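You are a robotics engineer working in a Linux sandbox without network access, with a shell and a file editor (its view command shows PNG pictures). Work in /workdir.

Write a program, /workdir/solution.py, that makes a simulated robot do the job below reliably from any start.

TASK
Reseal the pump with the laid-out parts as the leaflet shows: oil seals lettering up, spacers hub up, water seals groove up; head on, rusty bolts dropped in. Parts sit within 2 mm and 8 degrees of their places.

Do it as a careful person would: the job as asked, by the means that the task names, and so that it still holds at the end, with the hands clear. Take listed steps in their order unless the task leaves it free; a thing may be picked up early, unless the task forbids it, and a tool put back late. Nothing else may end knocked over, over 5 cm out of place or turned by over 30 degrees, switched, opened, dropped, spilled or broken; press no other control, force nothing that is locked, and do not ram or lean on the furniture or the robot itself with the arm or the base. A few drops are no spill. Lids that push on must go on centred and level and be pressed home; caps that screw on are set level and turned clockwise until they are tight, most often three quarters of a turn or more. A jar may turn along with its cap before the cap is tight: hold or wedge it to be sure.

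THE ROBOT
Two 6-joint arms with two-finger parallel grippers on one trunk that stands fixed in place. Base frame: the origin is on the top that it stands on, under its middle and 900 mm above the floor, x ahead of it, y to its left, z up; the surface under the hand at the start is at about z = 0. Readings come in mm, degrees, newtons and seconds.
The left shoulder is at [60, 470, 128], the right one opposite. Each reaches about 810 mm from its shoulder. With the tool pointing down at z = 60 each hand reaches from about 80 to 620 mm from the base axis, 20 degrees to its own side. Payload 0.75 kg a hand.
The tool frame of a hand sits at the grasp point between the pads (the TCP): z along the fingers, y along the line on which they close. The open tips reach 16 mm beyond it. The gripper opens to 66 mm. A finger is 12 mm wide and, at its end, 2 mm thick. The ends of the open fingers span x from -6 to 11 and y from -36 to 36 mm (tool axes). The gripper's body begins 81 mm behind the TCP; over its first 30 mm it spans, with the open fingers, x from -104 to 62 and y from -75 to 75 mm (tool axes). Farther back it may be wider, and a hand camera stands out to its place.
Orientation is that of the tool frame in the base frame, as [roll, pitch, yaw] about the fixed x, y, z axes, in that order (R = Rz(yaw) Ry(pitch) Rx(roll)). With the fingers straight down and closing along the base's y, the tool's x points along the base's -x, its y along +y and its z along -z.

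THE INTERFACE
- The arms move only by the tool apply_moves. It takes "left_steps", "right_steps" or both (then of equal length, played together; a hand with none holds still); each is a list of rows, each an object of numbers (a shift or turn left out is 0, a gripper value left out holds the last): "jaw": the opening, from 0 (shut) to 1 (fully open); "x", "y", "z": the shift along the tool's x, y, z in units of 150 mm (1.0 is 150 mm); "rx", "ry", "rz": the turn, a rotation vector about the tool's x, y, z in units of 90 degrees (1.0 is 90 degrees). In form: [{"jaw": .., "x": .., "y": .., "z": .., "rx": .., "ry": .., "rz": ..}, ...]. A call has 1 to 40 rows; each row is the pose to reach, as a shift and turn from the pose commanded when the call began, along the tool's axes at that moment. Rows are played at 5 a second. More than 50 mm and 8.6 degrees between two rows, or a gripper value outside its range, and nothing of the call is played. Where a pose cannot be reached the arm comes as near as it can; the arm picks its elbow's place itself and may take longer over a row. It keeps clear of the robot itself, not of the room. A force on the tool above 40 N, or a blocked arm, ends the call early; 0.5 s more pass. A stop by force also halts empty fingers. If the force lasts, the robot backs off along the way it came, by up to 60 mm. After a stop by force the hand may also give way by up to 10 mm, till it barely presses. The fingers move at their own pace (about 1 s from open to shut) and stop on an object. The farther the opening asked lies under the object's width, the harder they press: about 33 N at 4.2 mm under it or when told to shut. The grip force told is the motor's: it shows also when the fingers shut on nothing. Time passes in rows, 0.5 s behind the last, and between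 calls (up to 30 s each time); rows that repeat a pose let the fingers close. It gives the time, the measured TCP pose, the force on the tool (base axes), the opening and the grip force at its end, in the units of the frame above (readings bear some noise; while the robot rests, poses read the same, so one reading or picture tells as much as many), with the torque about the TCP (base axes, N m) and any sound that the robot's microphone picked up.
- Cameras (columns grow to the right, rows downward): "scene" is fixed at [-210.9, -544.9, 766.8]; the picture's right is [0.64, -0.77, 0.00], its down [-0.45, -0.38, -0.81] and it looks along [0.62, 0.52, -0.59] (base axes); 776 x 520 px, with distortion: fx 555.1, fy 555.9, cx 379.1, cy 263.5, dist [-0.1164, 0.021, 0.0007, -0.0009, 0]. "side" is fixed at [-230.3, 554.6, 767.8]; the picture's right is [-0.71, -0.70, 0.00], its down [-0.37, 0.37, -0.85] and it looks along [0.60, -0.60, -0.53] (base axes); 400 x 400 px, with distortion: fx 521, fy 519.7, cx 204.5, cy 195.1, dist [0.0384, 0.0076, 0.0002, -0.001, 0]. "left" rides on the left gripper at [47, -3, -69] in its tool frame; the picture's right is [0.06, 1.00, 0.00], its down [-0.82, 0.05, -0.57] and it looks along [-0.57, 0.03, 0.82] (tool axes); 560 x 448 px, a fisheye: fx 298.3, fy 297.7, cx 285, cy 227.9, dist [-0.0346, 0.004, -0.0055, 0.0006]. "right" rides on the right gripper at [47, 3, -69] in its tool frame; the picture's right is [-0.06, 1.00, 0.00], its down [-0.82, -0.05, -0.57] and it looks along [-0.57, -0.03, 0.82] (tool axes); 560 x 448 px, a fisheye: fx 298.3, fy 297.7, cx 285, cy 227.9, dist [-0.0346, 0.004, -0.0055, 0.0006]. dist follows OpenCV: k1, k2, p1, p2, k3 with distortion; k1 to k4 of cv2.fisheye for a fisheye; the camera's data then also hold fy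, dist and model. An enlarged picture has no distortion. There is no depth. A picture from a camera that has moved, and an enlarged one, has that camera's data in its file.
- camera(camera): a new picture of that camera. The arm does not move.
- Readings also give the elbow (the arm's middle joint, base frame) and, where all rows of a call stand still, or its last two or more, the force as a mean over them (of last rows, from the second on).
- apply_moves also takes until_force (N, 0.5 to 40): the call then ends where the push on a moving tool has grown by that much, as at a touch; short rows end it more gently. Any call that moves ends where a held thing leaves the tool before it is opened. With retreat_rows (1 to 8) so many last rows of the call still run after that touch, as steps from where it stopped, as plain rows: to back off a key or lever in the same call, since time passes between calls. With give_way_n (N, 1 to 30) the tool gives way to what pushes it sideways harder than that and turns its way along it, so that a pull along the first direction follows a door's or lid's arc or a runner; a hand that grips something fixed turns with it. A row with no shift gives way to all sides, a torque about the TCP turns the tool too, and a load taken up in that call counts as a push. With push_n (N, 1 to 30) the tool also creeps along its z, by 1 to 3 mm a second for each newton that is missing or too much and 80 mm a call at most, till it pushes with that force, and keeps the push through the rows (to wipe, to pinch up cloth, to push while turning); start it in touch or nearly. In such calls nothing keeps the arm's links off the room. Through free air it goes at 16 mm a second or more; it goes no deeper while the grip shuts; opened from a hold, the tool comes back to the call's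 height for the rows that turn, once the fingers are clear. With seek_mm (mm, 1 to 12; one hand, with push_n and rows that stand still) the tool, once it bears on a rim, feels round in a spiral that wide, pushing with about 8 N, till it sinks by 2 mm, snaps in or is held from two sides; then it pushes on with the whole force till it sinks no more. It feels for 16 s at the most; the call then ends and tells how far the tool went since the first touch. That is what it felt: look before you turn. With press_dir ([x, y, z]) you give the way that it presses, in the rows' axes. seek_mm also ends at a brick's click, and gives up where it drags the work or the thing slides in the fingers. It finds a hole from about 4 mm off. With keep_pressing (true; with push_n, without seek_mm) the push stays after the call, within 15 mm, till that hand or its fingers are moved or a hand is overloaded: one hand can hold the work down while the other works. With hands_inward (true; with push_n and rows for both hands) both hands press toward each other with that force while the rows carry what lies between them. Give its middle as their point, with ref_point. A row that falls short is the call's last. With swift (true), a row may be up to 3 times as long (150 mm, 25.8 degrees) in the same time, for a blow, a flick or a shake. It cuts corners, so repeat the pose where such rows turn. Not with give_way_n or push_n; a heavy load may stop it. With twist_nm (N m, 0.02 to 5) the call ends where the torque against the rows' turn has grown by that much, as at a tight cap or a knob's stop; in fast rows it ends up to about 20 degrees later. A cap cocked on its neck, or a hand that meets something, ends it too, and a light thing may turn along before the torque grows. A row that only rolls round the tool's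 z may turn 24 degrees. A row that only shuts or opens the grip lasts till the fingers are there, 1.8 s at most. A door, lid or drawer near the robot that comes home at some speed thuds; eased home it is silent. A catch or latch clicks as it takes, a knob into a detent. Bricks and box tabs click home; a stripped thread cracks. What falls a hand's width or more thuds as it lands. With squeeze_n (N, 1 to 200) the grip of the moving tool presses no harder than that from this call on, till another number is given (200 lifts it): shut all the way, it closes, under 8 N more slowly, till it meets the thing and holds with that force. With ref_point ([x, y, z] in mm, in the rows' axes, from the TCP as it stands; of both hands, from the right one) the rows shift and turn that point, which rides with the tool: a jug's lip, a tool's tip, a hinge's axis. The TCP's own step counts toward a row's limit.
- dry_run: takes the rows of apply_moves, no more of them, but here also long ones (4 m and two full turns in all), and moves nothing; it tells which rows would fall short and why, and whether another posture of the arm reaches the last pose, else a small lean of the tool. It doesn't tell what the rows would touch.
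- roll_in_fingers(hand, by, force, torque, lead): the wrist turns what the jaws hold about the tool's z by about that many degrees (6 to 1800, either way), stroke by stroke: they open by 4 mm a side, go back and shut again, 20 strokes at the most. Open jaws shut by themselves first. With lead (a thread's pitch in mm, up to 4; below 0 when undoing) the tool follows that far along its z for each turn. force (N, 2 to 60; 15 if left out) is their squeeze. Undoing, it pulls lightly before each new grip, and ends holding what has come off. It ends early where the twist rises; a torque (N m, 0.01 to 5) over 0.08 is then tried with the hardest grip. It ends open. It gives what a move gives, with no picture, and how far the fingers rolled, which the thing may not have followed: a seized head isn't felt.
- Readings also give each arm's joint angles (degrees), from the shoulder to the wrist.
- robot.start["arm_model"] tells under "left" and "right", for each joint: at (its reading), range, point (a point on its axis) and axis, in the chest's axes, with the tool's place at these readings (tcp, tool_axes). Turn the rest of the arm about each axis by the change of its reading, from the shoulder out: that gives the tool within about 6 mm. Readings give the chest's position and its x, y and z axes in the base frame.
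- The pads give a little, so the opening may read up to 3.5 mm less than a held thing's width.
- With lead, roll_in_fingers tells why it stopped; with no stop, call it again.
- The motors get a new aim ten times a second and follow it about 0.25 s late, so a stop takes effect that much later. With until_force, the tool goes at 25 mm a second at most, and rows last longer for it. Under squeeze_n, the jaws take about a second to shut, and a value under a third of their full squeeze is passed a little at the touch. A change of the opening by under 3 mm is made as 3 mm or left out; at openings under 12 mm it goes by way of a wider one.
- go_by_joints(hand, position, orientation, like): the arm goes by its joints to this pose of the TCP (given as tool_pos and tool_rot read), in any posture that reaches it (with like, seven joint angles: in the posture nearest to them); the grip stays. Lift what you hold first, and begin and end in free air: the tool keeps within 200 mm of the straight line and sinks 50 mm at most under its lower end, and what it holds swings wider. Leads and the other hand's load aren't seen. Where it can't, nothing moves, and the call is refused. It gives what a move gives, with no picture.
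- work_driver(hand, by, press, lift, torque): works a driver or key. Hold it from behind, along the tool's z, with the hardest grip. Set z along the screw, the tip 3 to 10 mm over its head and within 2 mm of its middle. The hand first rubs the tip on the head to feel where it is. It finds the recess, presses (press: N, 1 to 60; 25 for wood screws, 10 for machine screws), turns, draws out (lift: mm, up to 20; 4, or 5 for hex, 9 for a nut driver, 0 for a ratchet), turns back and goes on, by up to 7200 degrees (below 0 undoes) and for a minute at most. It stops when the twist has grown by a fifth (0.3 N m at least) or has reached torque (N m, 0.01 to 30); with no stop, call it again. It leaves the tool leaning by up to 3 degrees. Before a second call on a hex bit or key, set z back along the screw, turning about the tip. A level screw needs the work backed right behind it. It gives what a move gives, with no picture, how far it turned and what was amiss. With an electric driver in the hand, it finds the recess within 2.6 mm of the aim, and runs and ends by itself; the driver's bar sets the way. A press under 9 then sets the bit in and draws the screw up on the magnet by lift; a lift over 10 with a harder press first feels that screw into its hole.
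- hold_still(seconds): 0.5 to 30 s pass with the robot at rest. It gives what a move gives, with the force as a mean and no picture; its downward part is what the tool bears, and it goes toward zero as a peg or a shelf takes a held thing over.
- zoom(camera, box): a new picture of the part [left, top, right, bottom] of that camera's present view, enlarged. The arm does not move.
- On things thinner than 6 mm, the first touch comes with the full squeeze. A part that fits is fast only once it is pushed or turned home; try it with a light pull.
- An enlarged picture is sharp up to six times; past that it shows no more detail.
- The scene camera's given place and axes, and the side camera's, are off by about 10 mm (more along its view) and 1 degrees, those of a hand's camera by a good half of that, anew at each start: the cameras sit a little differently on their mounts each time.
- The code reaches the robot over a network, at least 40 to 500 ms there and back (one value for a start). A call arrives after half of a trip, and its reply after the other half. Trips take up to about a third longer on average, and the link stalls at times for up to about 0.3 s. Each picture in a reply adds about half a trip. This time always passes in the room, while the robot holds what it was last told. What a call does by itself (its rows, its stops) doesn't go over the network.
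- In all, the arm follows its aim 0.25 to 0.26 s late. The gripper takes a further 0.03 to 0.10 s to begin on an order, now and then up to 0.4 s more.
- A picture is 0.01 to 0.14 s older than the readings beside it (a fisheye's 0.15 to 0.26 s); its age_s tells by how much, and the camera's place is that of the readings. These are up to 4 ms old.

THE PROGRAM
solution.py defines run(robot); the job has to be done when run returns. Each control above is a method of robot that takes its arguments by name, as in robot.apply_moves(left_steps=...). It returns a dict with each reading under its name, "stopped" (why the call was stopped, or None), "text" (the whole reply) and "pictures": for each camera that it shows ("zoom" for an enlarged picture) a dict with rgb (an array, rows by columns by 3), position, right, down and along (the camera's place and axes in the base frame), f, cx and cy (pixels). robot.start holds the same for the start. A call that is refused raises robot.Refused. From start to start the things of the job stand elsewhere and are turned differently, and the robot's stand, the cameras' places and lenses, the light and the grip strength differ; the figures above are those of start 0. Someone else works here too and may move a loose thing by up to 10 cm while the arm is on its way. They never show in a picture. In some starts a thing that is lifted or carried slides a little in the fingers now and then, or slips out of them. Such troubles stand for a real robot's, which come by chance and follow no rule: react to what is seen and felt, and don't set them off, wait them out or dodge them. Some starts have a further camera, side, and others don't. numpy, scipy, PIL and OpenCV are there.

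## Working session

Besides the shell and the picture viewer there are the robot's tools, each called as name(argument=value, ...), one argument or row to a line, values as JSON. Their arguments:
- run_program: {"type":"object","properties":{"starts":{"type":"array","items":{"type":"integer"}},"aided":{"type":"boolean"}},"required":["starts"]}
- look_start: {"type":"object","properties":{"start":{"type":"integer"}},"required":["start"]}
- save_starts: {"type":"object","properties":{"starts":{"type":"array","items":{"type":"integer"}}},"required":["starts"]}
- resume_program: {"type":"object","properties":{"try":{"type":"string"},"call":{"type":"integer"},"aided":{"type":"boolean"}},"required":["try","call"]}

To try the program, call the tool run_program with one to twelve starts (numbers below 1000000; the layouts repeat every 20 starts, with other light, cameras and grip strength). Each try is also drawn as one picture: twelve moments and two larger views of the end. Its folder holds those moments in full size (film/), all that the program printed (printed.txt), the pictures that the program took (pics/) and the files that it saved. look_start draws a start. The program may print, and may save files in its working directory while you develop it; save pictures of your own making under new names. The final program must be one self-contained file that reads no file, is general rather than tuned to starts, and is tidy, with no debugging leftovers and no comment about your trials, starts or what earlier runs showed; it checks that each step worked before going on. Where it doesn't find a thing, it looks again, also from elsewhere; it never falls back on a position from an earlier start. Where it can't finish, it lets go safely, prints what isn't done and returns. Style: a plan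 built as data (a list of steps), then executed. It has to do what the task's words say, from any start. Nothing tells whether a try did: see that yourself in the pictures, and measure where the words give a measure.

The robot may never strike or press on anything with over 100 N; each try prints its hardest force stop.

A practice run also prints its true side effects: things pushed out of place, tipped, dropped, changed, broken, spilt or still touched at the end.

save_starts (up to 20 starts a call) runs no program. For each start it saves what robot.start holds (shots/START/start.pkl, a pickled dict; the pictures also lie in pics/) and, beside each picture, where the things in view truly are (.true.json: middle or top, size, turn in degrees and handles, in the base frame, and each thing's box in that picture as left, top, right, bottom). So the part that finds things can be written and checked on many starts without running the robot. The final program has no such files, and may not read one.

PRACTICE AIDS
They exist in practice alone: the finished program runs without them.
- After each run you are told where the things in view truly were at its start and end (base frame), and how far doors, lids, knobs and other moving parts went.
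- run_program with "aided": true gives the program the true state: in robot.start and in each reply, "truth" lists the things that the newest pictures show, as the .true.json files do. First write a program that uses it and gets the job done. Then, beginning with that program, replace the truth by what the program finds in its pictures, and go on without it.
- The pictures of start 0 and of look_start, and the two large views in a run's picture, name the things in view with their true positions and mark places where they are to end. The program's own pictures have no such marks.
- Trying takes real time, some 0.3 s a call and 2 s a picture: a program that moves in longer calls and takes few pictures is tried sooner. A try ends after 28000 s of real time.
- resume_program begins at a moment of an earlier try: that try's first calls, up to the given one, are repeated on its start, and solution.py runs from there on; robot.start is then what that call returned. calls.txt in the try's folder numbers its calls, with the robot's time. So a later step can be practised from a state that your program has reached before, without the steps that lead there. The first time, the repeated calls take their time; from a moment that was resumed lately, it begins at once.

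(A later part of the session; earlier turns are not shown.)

```bash
cd /workdir; cat dev/src/i_rings.py dev/src/j_head.py
```

```text
# ---------------------------------------------------------------- fitting the rings

SEATS = {"oil seal": 0.0, "spacer": 4.6}  # above the pump's top
SPACER_HEIGHT = 8.1
# The way of a ring onto a plunger's top: mm toward its low side, mm up, degrees of tilt.
HOOK = [(2.2, 3.5, 30), (2.2, -1.2, 30), (-1.8, -1.2, 30), (-1.8, -2, 15), (-1.3, -2.8, 0), (0, -8, 0)]


class RingFitter(Handler):
    """Puts rings on the plungers."""

    def seat(self, part, index):
        z = self.spacer_tops[index] if part.kind == "water seal" else self.pump.p[2] + SEATS[shape_of(part.kind)]
        return np.r_[self.plungers[index, :2], z]

    def along_pump(self, lean=0.0):
        """The attitude in which the fingers close across the row of plungers."""
        return attitude(heading(-self.pump.rot[:, 1]), lean)

    def ring_over(self, part, index, beyond, up, tilt):
        """The tool's pose that holds a ring beyond and above a plunger's top, its far side tilted down."""
        ahead = -self.pump.rot[:, 1]
        rot = self.along_pump(math.degrees(math.asin(part.hold.rot[0, 2])))
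        rot = turn(np.cross(UP, ahead) * tilt) @ swing(rot @ part.hold.rot[:, 2], UP) @ rot
        return pose_at(self.plungers[index] + beyond * ahead + up * UP, part.hold.p, rot)

    def take_aim(self, part, index, tilt, heights):
        """Measure the held ring and its plunger, whose top is at one of these heights, in one picture."""
        arm = self.left
        for _ in range(3):
            if part.hold is None:
                self.fetch(part)
            self.go(arm, self.ring_over(part, index, 16, 16, tilt), load=load_points(part))
            self.check_held(part, arm)
            picture = arm.zoom([self.plungers[index], arm.true_pose()(part.hold.p)], 15)
            share = self.measure_hold(part, arm, picture)
            if share > WELL_SEEN and suits_fitting(part):
                top = np.r_[self.plungers[index, :2], self.pump.p[2]]
                fit = see_plunger(picture, top, self.seat(part, index)[2], heights)
                note("plunger", index, self.pump.inv()(fit.pose.p), fit.share)
                if fit.share > 0.3:
                    self.plungers[index] = fit.pose.p
                return
            self.put_down(part, arm)
        raise Lost("the %s does not stay in the fingers" % part.kind)

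    def hook_on(self, part, index):
        """Hook the bore of a tilted ring over its plunger and level it; gives whether it then slides down."""
        arm, top, at = self.left, self.plungers[index], partial(self.ring_over, part, index)
        beyond, _, tilt = HOOK[0]
        arm.move(at(beyond, 13, tilt), at(beyond, 9, tilt), pace=6)
        arm.align(part.hold.p, at(*HOOK[1])(part.hold.p), 0.8, 4)
        arm.move(*[at(*step) for step in HOOK], pace=1.5, rest=2)
        felt = arm.true_pose()(part.hold.p) - top
        share = self.measure_hold(part, arm, arm.zoom(top, 19), top)
        ring = arm.true_pose() @ part.hold
        note("hooked", felt, ring.p - top, angle_between(ring.rot[:, 2], UP), arm.reading["left_ft_force"])
        return (share >= HELD and max(felt[2], ring.p[2] - top[2]) < -4.2 and radial(ring.p - top) < 3
                and angle_between(ring.rot[:, 2], UP) < 15)

    def look_at_seat(self, part, index):
        """Find a ring on its plunger; gives its offset from its seat and its tilt."""
        arm, top, seat = self.left, self.plungers[index], self.seat(part, index)
        middle = (seat + top) / 2
        for yaw in (0, 40, -30):
            arm.move(pose_at(middle, TIP + 38 * unit(TIP - arm.mount.p), rot_z(yaw) @ self.along_pump(-5)), jaw=40, pace=12)
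            fit = see_threaded_ring(arm.zoom(middle, 22), shape_of(part.kind), top, seat[2])
            offset, tilt = fit.pose.p - seat, angle_between(fit.pose.rot[:, 2], UP)
            note("RESULT", part.kind, index, offset, "tilt", tilt, int(heading(fit.pose.rot[:, 2])), fit.share)
            if fit.share > 0.45:
                part.pose = fit.pose
                return offset, tilt
        raise Lost("the %s is not on its plunger" % part.kind)

    def take_off(self, part):
        """Take a ring that sits askew, the fingers closing along the line about which it is tilted."""
        arm, axis, yaw = self.left, part.pose.rot[:, 2], heading(-self.pump.rot[:, 1])
        width, level, _ = GRIPS[shape_of(part.kind)]
        if angle_between(axis, UP) > 8:
            yaw = min(heading(axis), heading(-axis), key=lambda way: abs(wrap(way - yaw - 40)))
        rot = swing(UP, unit(axis + UP) if angle_between(axis, UP) > 15 else axis) @ attitude(yaw)
        goal = pose_at(part.pose.p + level * axis, TIP, rot)
        arm.move(goal.shifted(28 * UP), goal.shifted(10 * UP), jaw=width + 7, pace=10)
        arm.align(TIP, goal(TIP), 0.6)
        arm.lower(TIP, goal(TIP)[2], urges=1)
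        return self.take(part, arm) >= HELD

    def thread_ring(self, part, index):
        """Bring an oil seal or a spacer down its plunger; the fingers open only at the seat."""
        arm, on_plunger = self.left, False
        for _ in range(8):
            if not on_plunger:
                self.take_aim(part, index, 11, np.arange(13.5, 22.6, 0.75))
                if self.hook_on(part, index):
                    arm.rise(self.seat(part, index)[2] - 2 - arm.true_pose()(part.hold.p)[2], 3, rest=2)
                    note("seat", arm.true_pose()(part.hold.p) - self.seat(part, index), arm.reading["left_ft_force"])
                elif self.is_gripped(part, arm):
                    arm.rise(22)
                    if self.is_gripped(part, arm):
                        continue
                self.release(part, arm, max(self.plungers[index, 2] + 6 - arm.true_pose()(TIP)[2], 5))
            offset, tilt = self.look_at_seat(part, index)
            if offset[2] < 3 and radial(offset) < 2 and tilt < 8:
                self.spacer_tops[index] = part.pose.p[2] + SPACER_HEIGHT
                return
            on_plunger = not self.take_off(part)
        raise Failed("the %s does not go onto its plunger" % part.kind)

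    def push_in_plunger(self, index):
        """A soft seal wedges on a plunger that stands far out, but drops over one that is pushed in."""
        arm, top, stop = self.left, self.plungers[index], self.spacer_tops[index] + PLUNGER_STOP
        self.go(arm, pose_at(np.r_[top[:2], self.pump.p[2] + 28], TIP, self.along_pump()), 0)
        for push in (7, 10, 14):
            arm.lower(TIP, stop - push, 2, rest=3)
            note("pushed in", index, arm.true_pose()(TIP) - np.r_[top[:2], stop], arm.reading["left_ft_force"])
            if arm.true_pose()(TIP)[2] < stop + 1.2:
                break
        top[2] = stop
        arm.rise(14)

    def lay_on(self, part, index):
        """Set a level ring down on its seat; the hand gives way outward as it bears down."""
        arm, seat = self.left, self.seat(part, index)
        goal = self.ring_over(part, index, 0, seat[2] - self.plungers[index, 2], 0)
        arm.follow([(arm.above(goal, 16), 6, True), (arm.above(goal, 7), 3, False)])
        drift = 0.5 * unit((seat - arm.kin.shoulder) * [1, 1, 0])
        for landing in range(4):
            if landing:
                arm.lower(part.hold.p, seat[2] + 6)
            arm.align(part.hold.p, seat - drift, 0.45, 8)
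            arm.lower(part.hold.p, seat[2] - 1.2, 1.5, rest=2)
            miss = (arm.true_pose()(part.hold.p) - seat) * [1, 1, 0]
            note("laid", arm.true_pose()(part.hold.p) - seat, arm.jaw)
            if norm(miss) < 0.85:
                break
            drift += 0.4 * miss
        self.release(part, arm, 12)

    def rub_in(self, part, index):
        """Press lightly on a ring that rests on its plunger's edge, and draw it about till it sinks."""
        arm, seat = self.left, self.seat(part, index)
        offset = (part.pose.p - seat) * [1, 1, 0]

        def tips_at(shift, z):
            return pose_at(seat + shift + z * UP, TIP, self.along_pump())

        arm.move(tips_at(offset, 20), tips_at(offset, 12), jaw=15, pace=8)
        arm.align(TIP, seat + offset + 6 * UP, 0.6, 4)
        arm.lower(TIP, seat[2] + 3.2, 1.5)
        note("rub", arm.true_pose()(TIP) - seat, arm.jaw)
        ways = np.r_[[-unit(offset)], spokes(8) @ rot_z(heading(-offset)).T, [0 * UP]]
        arm.move(*[tips_at(2.3 * way, 3.2) for way in ways], pace=1.2)
        note("rubbed", arm.true_pose()(TIP) - seat)
        arm.rise(12)

    def lay_ring(self, part, index):
        """Put a water seal on its spacer, round the end of the plunger."""
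        self.push_in_plunger(index)
        on_plunger = False
        for attempt in range(6):
            if not on_plunger:
                self.take_aim(part, index, 0, [self.plungers[index, 2] - self.pump.p[2]])
                self.lay_on(part, index)
            for rubs in range(3):
                offset, tilt = self.look_at_seat(part, index)
                slack = 1 + 0.15 * attempt
                if offset[2] < slack and radial(offset) < slack and tilt < 3 * slack:
                    return
                if rubs == 2 or radial(offset) > 1.2:
                    break
                self.rub_in(part, index)
            on_plunger = not self.take_off(part)
        raise Failed("the %s does not go onto its plunger" % part.kind)
# ---------------------------------------------------------------- fitting the head

HEAD_WEIGHT = 11.0
TOWER_GRIP = 39.0 * UP  # where the fingers take the middle tower
TOWER_WIDTH = 26.0
SHOULDER_TORQUE = 11.6  # N m with which the shoulder still lifts
PLATE = np.array([(x, y, 0) for x in np.linspace(-29, 29, 5) for y in np.linspace(-66, 66, 10)])


def tower_grasp(side, lean, askew=0.0, roll=0.0):
    """The tool's pose in the head's frame; the fingers close across the head's width."""
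    return pose_at(TOWER_GRIP, TIP - 5 * UP, rot_z(side) @ turn((roll, 0, 0)) @ attitude(askew, lean))


def closes_on_tower(grasp):
    """Whether the fingers stay clear of the outer towers when they hold the middle one."""
    points = grasp(finger_points(TOWER_WIDTH + 0.4))
    outer = radial(np.abs(points) - (0, 30, 0))
    return not ((outer < np.where(points[:, 2] < 47, 13, 11)) & (points[:, 2] < HEAD_HEIGHT + 2)).any()


def shoulder_torque(arm, pose):
    """What the arm's own weight and the head's ask of the shoulder."""
    elbow, wrist, tool = arm.kin.frames(arm.kin.inverse(pose))
    weights = 20.6 * (elbow - arm.kin.shoulder) + 12.5 * (wrist - elbow) + 4.35 * (tool.p - wrist)
    out = rot_z(heading(wrist - arm.kin.shoulder))[:, 0]
    return (weights + 10.3 * (tool(TIP) - arm.kin.shoulder)) @ out / 1000


def swung(arm, pose, rise, waist, twist):
    """A tool's pose after the elbow has raised the wrist, the waist has turned and the hand has swung round the wrist."""
    elbow, wrist, _ = arm.kin.frames(arm.kin.inverse(pose))
    z = wrist[2] - elbow[2] + rise
    wrist = elbow + unit((wrist - elbow) * [1, 1, 0]) * math.sqrt(arm.kin.fore ** 2 - z ** 2) + z * UP
    wrist = arm.kin.shoulder + rot_z(waist) @ (wrist - arm.kin.shoulder)
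    return pose_at(wrist, -arm.kin.hand * UP, rot_z(waist + twist) @ pose.rot)


class HeadFitter(RingFitter):
    """Brings the head within the shoulder's strength and sets it on the pump."""

    def find_head(self, part, arms=None):
        """Look at the head from above; gives whether its fifth boss was made out."""
        best = None
        for slant in (8, 30):
            arm = self.view(part.pose((HEAD_HEIGHT + 4) * UP), 150, arms, slant=slant)
            fit, lead = see_head(arm.zoom(part.pose(HOLES + BOSS_HEIGHT * UP), 26), part.pose, 16)
            note("head", fit.pose.p, fit.pose.p - part.pose.p, heading(fit.pose.rot[:, 0]), fit.share, lead, [fit.share_of(k) for k in range(7)])
            if best is None or fit.share > best[0].share:
                best = fit, lead
            if fit.share > 0.6 and lead > 12:
                break
        if best[0].share < 0.42:
            raise Lost("the head is not where it stood")
        part.pose = best[0].pose
        return best[1] > 12

    def carrying_grasp(self, part):
        """A grasp in which the left arm can lift the head and set it on the pump; None if there is none."""
        arm, clearance, options = self.left, Clearance(self.bench, 42, part), []
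        for side, lean in product((-90, 90), range(-20, 16, 5)):
            grasp = tower_grasp(side, lean)
            poses = [part.pose @ grasp, self.pump @ grasp]
            poses += [poses[0].shifted((self.pump.p[2] + 50 - part.pose.p[2]) * UP), poses[1].shifted(40 * UP)]
            cost = sum(arm.strain(arm.joints(pose)) for pose in poses) / 2 + 0.3 * abs(lean + 5)
            if cost < math.inf and max(shoulder_torque(arm, pose) for pose in poses) < SHOULDER_TORQUE:
                options.append((cost, grasp))
        on_bench = part.pose.p[2] < PUMP_HEIGHT / 2
        best = cheapest(options, lambda option: on_bench and clearance.cost(part.pose @ option[1]))

    def hops(self, part):
        """Arms, grasps, and turns of waist and hand that bring the head to a free spot nearer by, with their costs."""
        room, clearance, home = self.bench.room(part), Clearance(self.bench, 42, part), self.left.kin.shoulder
        turns = np.array(list(product(range(-60, 61, 4), range(-160, 161, 10))))
        by_waist, by_both = (np.array([rot_z(waist + k * twist).T for waist, twist in turns]) for k in (0, 1))
        options = []
        for side, lean, askew, roll in product((-90, 90), range(-54, -11, 7), (-7, 0, 7), (-8, 0, 8)):
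            grasp = tower_grasp(side, lean, askew, roll)
            pose = part.pose @ grasp
            if not closes_on_tower(grasp) or clearance.cost(pose) > 0:
                continue
            for arm in self.arms:
                q = arm.joints(pose)
                if arm.margin(q) < 3 or q[ELBOW] < 36:
                    continue
                wrist = pose(-arm.kin.hand * UP)
                plate = (((wrist - arm.kin.shoulder) @ by_waist)[:, None] + (part.pose(PLATE) - wrist) @ by_both
                         + arm.kin.shoulder)
                reach, gap = radial(plate.mean(1) - home), self.bench.under(room, plate).min(1)
                cost = (np.maximum(0, reach - 400) * 0.3 + np.maximum(0, 16 - gap) * 2 + np.abs(turns) @ (0.1, 0.04)
                        + 1.5 * max(0, 66 - q[ELBOW]) + 0.2 * abs(lean) + 0.5 * abs(askew) + 0.9 * abs(roll))
                nearer = reach < radial(part.pose.p - home) - 30
                options += [(cost[k], arm, grasp, *turns[k]) for k in np.flatnonzero(nearer & (gap > 7))]
        return sorted(options, key=lambda option: option[0])

    def plan_hop(self, part):
        """The arm, the grasp, the rise and the turns of the best hop whose way is clear."""
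        clearance = Clearance(self.bench, 42, part)
        for _, arm, grasp, waist, twist in self.hops(part):
            start, load = part.pose @ grasp, grasp.inv()(PLATE)
            end = swung(arm, start, 0, waist, twist)
            if arm.margin(arm.joints(end)) < 6 or clearance.cost(end) > 0:
                continue
            for rise in (26, 38, 52):
                path = [swung(arm, start, rise, waist * t, twist * t) for t in np.linspace(0, 1, 24)]
                joints = np.array([q for q in map(arm.joints, path) if arm.margin(q) > 3])
                if len(joints) < len(path) or np.abs(np.diff(joints, axis=0)).max() > 25:
                    break
                if clearance.passes(path, load):
                    return arm, grasp, rise, waist, twist
        raise Failed("there is no way to bring the head nearer")

    def close_on_tower(self, part, arm, grasp):
        goal = part.pose @ grasp
        self.go(arm, arm.true_pose(arm.above(goal, 32)), 44)
        arm.follow([(arm.above(goal, 8), 6, False)])
        arm.align(TIP, goal(TIP), 1.0, 4)
        arm.lower(TIP, goal(TIP)[2], urges=1)
        arm.relax()
        arm.grip(0)
        part.hold = arm.true_pose().inv() @ part.pose
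        note("took head", arm.hand, arm.jaw, (goal.inv() @ arm.true_pose()).p)
        self.check_head_held(part, arm)

    def take_head(self, part, arm, grasp):
        self.close_on_tower(part, arm, grasp)
        arm.load = HEAD_WEIGHT

    def check_head_held(self, part, arm):
        if not -6 < arm.jaw - TOWER_WIDTH < 4:
            self.let_go_of_head(part, arm)
            raise Lost("the head is not in the fingers")

    def let_go_of_head(self, part, arm):
        arm.load = 0.0
        arm.relax()
        pose = arm.true_pose() @ part.hold
        part.pose, part.hold = Pose(pose.p, rot_z(heading(pose.rot[:, 0]))), None
        arm.grip(44)
        arm.rise(36)

    def hop(self, part):
        """Far out the shoulder cannot lift the head, but it can hold still while the other joints move it."""
        arm, grasp, rise, waist, twist = self.plan_hop(part)
        note("hop", arm.hand, rise, waist, twist, arm.joints(part.pose @ grasp))
        self.take_head(part, arm, grasp)
        start, level = arm.true_pose(), part.pose.p[2]

        def height():
            return (arm.true_pose() @ part.hold).p[2] - level

        for _ in range(8):
            if height() < rise - 5:
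                arm.move(swung(arm, arm.true_pose(), rise - height() + 1, 0, 0), pace=5, rest=2)
                note("lifted", height(), arm.q, arm.reading[arm.hand + "_ft_force"], arm.jaw)
                continue
            arm.relax()
            here = arm.true_pose()
            wrists = [pose(-arm.kin.hand * UP) - arm.kin.shoulder for pose in (start, here)]
            waist_left = waist - wrap(heading(wrists[1]) - heading(wrists[0]))
            twist_left = wrap(waist + twist - waist_left - turn_of(here.rot @ start.rot.T)[2])
            count = 3 + int(max(abs(waist_left + twist_left) / 3.5, abs(twist_left) / 3.5, abs(waist_left)))
            eased = (1 - np.cos(np.linspace(0, math.pi, count)[1:])) / 2
            stopped = arm.move(*[swung(arm, here, 0, waist_left * t, twist_left * t) for t in eased], rest=2)
            note("swung", (arm.true_pose() @ part.hold).p, arm.q, arm.reading[arm.hand + "_ft_force"], arm.jaw)
            if not stopped:
                break
        for _ in range(4):
            arm.rise(-height() - 5, 4, rest=2)
            note("set down", height(), arm.q, arm.reading[arm.hand + "_ft_force"])
            if height() < 3:
                break
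        self.let_go_of_head(part, arm)
        part.pose.p[2] = level

    def sight_head(self, part):
        """Hold the head beside the pump and measure both in one picture; gives the pump's pose."""
        arm = self.left
        arm.rise(28, 5)
        note("lifted", (arm.true_pose() @ part.hold).p - part.pose.p, arm.q, arm.reading["left_ft_force"], arm.jaw)
        self.go(arm, self.pump.shifted(self.pump.rot @ (-74, 0, 38)) @ part.hold.inv(), load=part.hold(PLATE), pace=18)
        self.check_head_held(part, arm)
        picture = arm.zoom(np.r_[self.pump(HOLES), (arm.true_pose() @ part.hold)(HOLES + BOSS_HEIGHT * UP)], 12)
        fit = see_held_head(picture, part.hold)
        hold = picture.tool.inv() @ fit.pose
        note("head in hand", (part.hold.inv() @ hold).p, turn_of((part.hold.inv() @ hold).rot), fit.share, [fit.share_of(k) for k in range(7)])
        if fit.share > 0.4:
            part.hold = hold
        fit = Fit([picture], partial(pump_outline, plungers=()), self.pump, (1, 1, 1, 0.1, 0.1, 0.3),
                  reaches=(8, 6, 4, 3), least=0.03)
        note("pump beside head", fit.pose.p - self.pump.p, turn_of(self.pump.rot.T @ fit.pose.rot), fit.share, [fit.share_of(k) for k in range(5)])
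        return fit.pose if fit.share > 0.4 else self.pump

    def set_head_on(self, part):
        """Lower the head over the rings; where it rests on them, work it about under part of its weight."""
        arm, pump = self.left, self.sight_head(part)

        def head_at(offset, yaw=0.0):
            return pump @ Pose(offset, rot_z(yaw)) @ part.hold.inv()

        def height():
            off = pump.inv() @ arm.true_pose() @ part.hold
            note("over pump", off.p, turn_of(off.rot), arm.reading["left_ft_force"])
            return off.p[2]

        arm.move(head_at(vec(0, 0, 34)), pace=8)
        arm.follow([(arm.above(head_at(3 * UP), 20), 3, True)], rest=2)
        for z in (11, -9):
            arm.align(part.hold.p, pump(max(z, 5) * UP), 0.6)
            height()
            arm.lower(part.hold.p, pump.p[2] + z, 2, rest=2)
        for radius in (2, 3, 4, 5):
            z = height()
            if z < 2.2:
                break
            round_about = [head_at(radius * way + (z - 5) * UP, 1.2 * (-1) ** k) for k, way in enumerate(spokes(8))]
            arm.move(*round_about, head_at((z - 5) * UP), head_at(-9 * UP), pace=1.5, rest=2)
        self.let_go_of_head(part, arm)

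    def fit_head(self, part, _):
        for _ in range(8):
            known = self.find_head(part, [self.left] if part.pose.p[2] > PUMP_HEIGHT / 2 else None)
            off = self.pump.inv() @ part.pose
            note("RESULT head", off.p, turn_of(off.rot))
            if radial(off.p) < 2.2 and abs(off.p[2]) < 2.5 and abs(heading(off.rot[:, 0])) < 4:
                return
            grasp = self.carrying_grasp(part) if known or radial(off.p) < 20 else None
            if grasp:
                self.take_head(part, self.left, grasp)
                self.set_head_on(part)
            else:
                self.hop(part)
        raise Failed("the head does not sit on the pump")
```

```bash
cd /workdir; cat dev/src/k_bolts.py dev/src/z_plan.py; cat dev/devlib.py
```

```text
# ---------------------------------------------------------------- dropping the bolts in

BOLT_TILT = 18.0
# Places of a bolt's tip at a boss: mm toward its low side, mm up, share of the tilt.
SIGHTED, DIPPED, SUNK = (10, 32, 1), (-1.8, -2.5, 1), (0, -11, 0)
STANDING_BOLT = BOSS_HEIGHT + 16


class BoltFitter(HeadFitter):
    """Drops bolts into the head's bosses."""

    @property
    def head(self):
        return next(part for part in self.parts if part.kind == "head")

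    def bolt_over(self, part, boss, way, side, beyond, up, share):
        """The tool's pose that holds a bolt's tip over a boss.

        The bolt leans toward one finger, for it would swivel if it leant any other way.
        """
        low, rot = side * rot_z(way)[:, 1], attitude(way + 180)
        rot = turn(np.cross(UP, low) * share * BOLT_TILT) @ swing(rot @ part.hold.rot[:, 2], UP) @ rot
        return pose_at(boss + beyond * low + up * UP, part.hold(-BOLT_LENGTH * UP), rot)

    def approach(self, part, boss):
        """The hand's heading and the side to which the bolt leans; None if this grip allows none."""
        def nearness(option):
            poses = option[1]
            tilted, deep = (self.head.pose.inv() @ pose for pose in poses[1:])
            gaps = [gap_to_head(tilted(finger_points(10)), STANDING_BOLT).min() - 4,
                    gap_to_head(tilted(part.hold(np.outer((3, -3, -9, -15), UP)))).min() - 9,
                    gap_to_head(deep(finger_points(14)), STANDING_BOLT).min() - 1]
            clear = min(gaps) > -3.7 and all(clearance.clear(pose(BODY), 5) for pose in poses)
            return 4 * sum(max(0, 1.5 - gap) for gap in gaps) if clear else math.inf

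        arm, clearance, options = self.left, Clearance(self.bench, 14), []
        for way, side in product(range(-180, 180, 5), (-1, 1)):
            poses = [self.bolt_over(part, boss, way, side, *step) for step in (SIGHTED, DIPPED, SUNK)]
            options.append((0.5 * sum(arm.strain(arm.joints(pose)) for pose in poses), poses, way, side))
        best = cheapest(options, nearness)
        return best and best[2:]

    def sight_bolt(self, part, index):
        """Measure the held bolt and its boss in one picture; gives the approach, or None for a poor grip."""
        arm, boss = self.left, self.bosses[index]
        approach = self.approach(part, boss)
        if approach is None:
            return None
        self.go(arm, self.bolt_over(part, boss, *approach, *SIGHTED), load=load_points(part))
        self.check_held(part, arm)
        picture = arm.zoom(np.r_[[boss], arm.true_pose()(load_points(part))], 10)
        if self.measure_hold(part, arm, picture) < HELD or not suits_fitting(part):
            return None
        fit = see_boss(picture, boss, 4.5)
        note("boss", index, fit.pose.p - boss, fit.share, approach, arm.q)
        if fit.share > 0.6:
            boss[:] = fit.pose.p
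        return approach

    def hook_in(self, part, index, approach):
        """Dip the low edge of a bolt's tip into a boss, draw it across and stand it up; gives whether it is in."""
        arm, boss, tip = self.left, self.bosses[index], part.hold(-BOLT_LENGTH * UP)
        at, start = partial(self.bolt_over, part, boss, *approach), DIPPED[0]

        def beyond_and_up():
            offset = (arm.true_pose()(tip) - boss) @ rot_z(approach[0])
            note("tip", offset * [1, approach[1], 1])
            return approach[1] * offset[1], offset[2]

        arm.move(at(start + 3, 12, 1), at(start, 8, 1), at(start, 5, 1), pace=5)
        arm.align(tip, at(start, 0, 1)(tip), 0.7, 4)
        arm.move(at(*DIPPED), pace=1.5, rest=2)
        beyond_and_up()
        for draw in (2, 4, 6, 8):
            arm.move(at(draw, -3, 1), pace=1.5, rest=2)
            if beyond_and_up()[0] > -0.3:
                break
        arm.move(at(draw + 0.5, -4, 0.5), at(draw, -6, 0), pace=1.5, rest=2)
        if beyond_and_up()[1] < -1.5:
            arm.move(at(*SUNK), pace=1.5, rest=2)
            if beyond_and_up()[1] < -6.5 and shank_in_boss(arm.zoom(boss, 16), boss):
                return True
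        note("missed", arm.zoom(boss, 16).jaw)
        arm.move(at(0, 8, 0), at(3, 18, 0.5), pace=5)
        return False

    def bolt_height(self, index):
        """How high the bolt in a boss stands, as seen from where it was let go; None if there is none."""
        arm, boss, view = self.left, self.bosses[index], self.bolt_views[index]
        if norm(arm.true_pose().p - view.p) > 8:
            self.go(arm, view, 30)
        return see_standing_bolt(arm.zoom(boss + 12 * UP, 24), boss)

    def drop_bolt(self, part, index):
        arm = self.left
        self.bosses.setdefault(index, self.head.pose(HOLES[index] + BOSS_HEIGHT * UP))
        for _ in range(10):
            if part.hold is None:
                self.fetch(part)
            approach = self.sight_bolt(part, index)
            if approach is None:
                self.put_down(part, arm)
            elif self.hook_in(part, index, approach):
                break
        else:
            raise Failed("the bolt does not go into its hole")
        arm.grip(14)
        part.hold, part.pose = None, Pose(self.bosses[index], LEVEL)
        self.bolt_views[index] = arm.true_pose().shifted(14 * UP - 42 * rot_z(approach[0])[:, 0])
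        arm.move(arm.true_pose().shifted(14 * UP), self.bolt_views[index], pace=8)
        arm.grip(30)
        height = self.bolt_height(index)
        note("RESULT bolt", index, height)
        if height is None:
            raise Lost("the bolt is not in its hole")

    def work_head_about(self, attempt):
        """Twist the head to and fro by an outer tower, drawing it every way in turn."""
        arm, phase = self.left, np.linspace(0, 2 * math.pi, 81)[1:]
        self.close_on_tower(self.head, arm, tower_grasp(-90, -5).shifted(30 * (-1) ** attempt * EY))
        start = arm.true_pose()
        out = rot_z(heading(start.p - arm.kin.shoulder))
        petals = np.sin(1.5 * phase)[:, None] * np.c_[np.cos(phase / 2 + attempt), np.sin(phase / 2 + attempt), 0 * phase]
        arm.move(*[pose_at(start(TIP) + out @ (petal * (3, 7, 0)), TIP, rot_z(twist) @ start.rot)
                   for petal, twist in zip(petals, 2 * np.sin(10 * phase))], rest=2)
        arm.relax()
        self.head.hold = None
        arm.grip(38)
        arm.rise(30)

    def settle_bolts(self):
        """Bolts stand on the pump's top where the head sits a little off; work it about till all have dropped."""
        standing = sorted(self.bolt_views)
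        for attempt in range(12):
            note("STANDING", [(index, self.bolt_height(index)) for index in sorted(self.bolt_views)])
            while standing and self.bolt_height(standing[-1]) == 0:
                standing.pop()
            if not standing:
                return
            self.work_head_about(attempt)
        raise Failed("not all bolts drop into the pump")
# ---------------------------------------------------------------- the plan

class Mechanic(BoltFitter):
    """Carries out the steps of the plan."""

    def empty_hands(self):
        for part in self.parts:
            if part.hold is not None and part.kind == "head":
                self.active.travel(part.pose @ part.hold.inv(), 170)
                self.let_go_of_head(part, self.active)
            elif part.hold is not None:
                self.put_down(part, self.active)

    def choose(self, kind):
        parts = [part for part in self.parts if part.kind == kind and not part.fitted]
        if not parts:
            raise Lost("no %s was found" % kind)
        return min(parts, key=lambda part: radial(part.middle - self.left.kin.shoulder))

    def perform(self, step):
        """Do one step; where something is not found, look round again and start the step anew."""
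        trouble = None
        for _ in range(4):
            try:
                if trouble or self.pump is None:
                    self.empty_hands()
                    self.take_stock()
                if step.kind is None:
                    return step.action(self)
                part = self.choose(step.kind)
                step.action(self, part, step.place)
                part.fitted = True
                return
            except Lost as lost:
                note("LOST", lost)
                trouble = lost
        raise trouble

    def stand_clear(self):
        self.empty_hands()
        for arm in self.arms:
            park(arm)


Step = namedtuple("Step", "name action kind place", defaults=(None, None))
PLAN = ([Step("oil seal on plunger %d" % (k + 1), Mechanic.thread_ring, "oil seal", k) for k in range(3)]
        + [Step("%s on plunger %d" % (kind, k + 1), Mechanic.thread_ring, kind, k) for k, kind in enumerate(SPACERS)]
        + [Step("water seal on plunger %d" % (k + 1), Mechanic.lay_ring, "water seal", k) for k in range(3)]
        + [Step("head on the pump", Mechanic.fit_head, "head")]
        + [Step("bolt in boss %d" % (k + 1), Mechanic.drop_bolt, "bolt", k) for k in range(5)]
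        + [Step("all bolts down", Mechanic.settle_bolts)])


def run(robot):
    mechanic, steps = Mechanic(robot), list(PLAN)
    try:
        while steps:
            mechanic.perform(steps[0])
            steps.pop(0)
    except Exception as trouble:
        print("Stopped: %s. Not done: %s." % (trouble, ", ".join(step.name for step in steps)))
    try:
        mechanic.stand_clear()
    except (Failed, robot.Refused) as trouble:
        print("The hands could not stand clear: %s." % trouble)
import sys, pickle, time, os, glob, types, builtins, json
import numpy as np
np.set_printoptions(suppress=True,linewidth=200,precision=2)
def source(): return '\n\n'.join(open(f).read().rstrip()+'\n' for f in sorted(glob.glob('/workdir/dev/src/*.py')))
def load():
    m=types.ModuleType('sol'); src=source(); fn='/tmp/sol_%d.py'%(hash(src)%10**8); open(fn,'w').write(src); exec(compile(src,fn,'exec'),m.__dict__); sys.modules['sol']=m; return m
class Proxy:
    """logs every call to log.pkl (a stream)"""
    def __init__(s,robot):
        s._r=robot; s.start=robot.start; s.Refused=robot.Refused; s._f=open('log.pkl','wb'); s.n=0; s._dump(('start',{},robot.start)); s.out=open('out.txt','w')
    def _dump(s,e):
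        import cv2
        n,k,r=e; r=dict(r)
        if r.get('pictures'): r['pictures']={c:dict(p,rgb=cv2.imencode('.png',p['rgb'],[cv2.IMWRITE_PNG_COMPRESSION,1])[1]) for c,p in r['pictures'].items()}
        pickle.dump((n,k,r),s._f); s._f.flush()
    def say(s,*a): builtins.print('[%d]'%s.n,*a,file=s.out,flush=True)
    def __getattr__(s,name):
        def f(**k):
            t=time.time(); r=getattr(s._r,name)(**k); s.n+=1; s._dump((name,k,dict(r,real=time.time()-t)))
            if r.get('stopped'): s.say('STOPPED',r['stopped'])
            return r
        return f
def readlog(run):
    import cv2
    f=open(f'/workdir/runs/{run}/log.pkl','rb'); L=[]
    while True:
        try: L.append(pickle.load(f))
        except Exception: break
    return L
def dec(r):
    import cv2
    r=dict(r)
    if r.get('pictures'): r['pictures']={c:dict(p,rgb=cv2.imdecode(p['rgb'],1)) for c,p in r['pictures'].items()}
    return r
class Fake:
    def __init__(s,L): s.start=dec(L[0][2]); s.Refused=Exception
def rebuild(S,run,upto=None):
    """arms and pictures of a logged run (pictures carry .n, the call number)"""
    L=readlog(run); rb=Fake(L); arms={h:S.Arm(rb,h) for h in S.HANDS}; P=[]
    for n,(name,k,r) in enumerate(L[:upto]):
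        if n==0: continue
        if 'left_tool_pos' in r:
            for a in arms.values(): a.note(r)
        if name in('camera','zoom') and k['camera'] in arms:
            p=S.Picture(list(dec(r)['pictures'].values())[0],arms[k['camera']]); p.n=n; P.append(p)
    return L,arms,P
def truth(i):
    T={}
    for c in ['scene','left','right','side']:
        for th in json.load(open(f'/workdir/shots/{i%20}/pics/000_{c}.true.json'))['things']: T[(th['name'],tuple(th['centre']))]=th
    return list(T.values())
def calibrated(S,run,upto=None):
    """rebuild + calibration from the first 20 survey pictures, cached"""
    L,arms,P=rebuild(S,run,upto); f=f'/workdir/runs/{run}/cal.pkl'
    if not os.path.exists(f):
        sv=[]
        for h in S.HANDS: sv+=[p for p in P if p.arm is arms[h] and p.dist is not None][:len(S.SURVEY)]
        X=S.calibrate(list(arms.values()),sv); savecal(arms.values(),f,X)
    loadcal(S,arms.values(),f)
    for p in P: p.locate()
    for a in arms.values():
        own=[p for p in P if p.arm is a and p.dist is not None][:len(S.SURVEY)]
        if len(own)==len(S.SURVEY): a.open_view=S.open_view(own)
    return L,arms,P
def savecal(arms,f,X=None):
    pickle.dump(dict({a.hand:(a.offset,a.mount.p,a.mount.rot,a.given_mount.p,a.given_mount.rot,a.given_bias) for a in arms},X=X),open(f,'wb'))
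def loadcal(S,arms,f):
    C=pickle.load(open(f,'rb'))
    for a in arms:
        c=C[a.hand]; a.offset=c[0]; a.mount=S.Pose(c[1],c[2]); a.given_mount=S.Pose(c[3],c[4]); a.given_bias=c[5]
    return C.get('X')
def show(ims,out='/tmp/m.png',cols=2,scale=1.0):
    sys.path.insert(0,'/workdir'); from mont import mont
    mont([np.ascontiguousarray(np.clip(i[...,::-1] if i.ndim==3 else i,0,255).astype(np.uint8)) for i in ims],out,cols,scale)
def gam(im,g=0.55): return (255*(np.clip(im,0,255)/255.)**g).astype(np.uint8)
def draw(p,outs,g=0.55,im=None,col=(0,255,0),sc=1):
    import cv2
    if im is None:
        im=gam(p.rgb,g).copy()
        if sc!=1: im=cv2.resize(im,None,fx=sc,fy=sc,interpolation=cv2.INTER_CUBIC)
    for o in (outs if isinstance(outs,list) else [outs]):
        for u,v in zip(p.project(o.points),o.visible):
            if v and np.abs(u).max()<3000: cv2.circle(im,tuple(np.int32(((u+0.5)*sc-0.5)*8).tolist()),8,col,-1,cv2.LINE_AA,3)
    return im
def commands(S,L,hand):
    """commanded pose after each call, None where unknown"""
    from scipy.spatial.transform import Rotation
    out=[]; c=None
    for name,k,r in L:
        if name=='go_by_joints' and k['hand']==hand: c=S.Pose(k['position'],Rotation.from_euler('xyz',k['orientation'],degrees=True).as_matrix())
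        if name=='apply_moves' and hand+'_steps' in k and c is not None:
            w=k[hand+'_steps'][-1]; c=c@S.Pose(150*np.array([w[a] for a in 'xyz']),S.turn(90*np.array([w['r'+a] for a in 'xyz'])))
            if r['stopped'] or 'out of reach' in r['text']: c=None
        out.append(c)
    return out
def fmt(a):
    if isinstance(a,(float,np.floating)): return '%.2f'%a
    if isinstance(a,(list,tuple)): return '['+' '.join(map(fmt,a))+']'
    return str(a)
def begin(S,robot):
    r=Proxy(robot); S.note=lambda *a: r.say(*map(fmt,a)); return r
def checkpoint(w,r,tag):
    for a in w.arms: a.robot=None
    pickle.dump(w,open('ck_%s.pkl'%tag,'wb'))
    for a in w.arms: a.robot=r
    r.say('CHECKPOINT',tag)
def restore(S,r,run,tag):
    w=pickle.load(open(f'/workdir/runs/{run}/ck_{tag}.pkl','rb'))
    for a in w.arms: a.robot=r
    savecal(w.arms,'cal.pkl')
    return w
def which():
    import re
    return int(re.search(r'start(\d+)',os.getcwd())[1])
```

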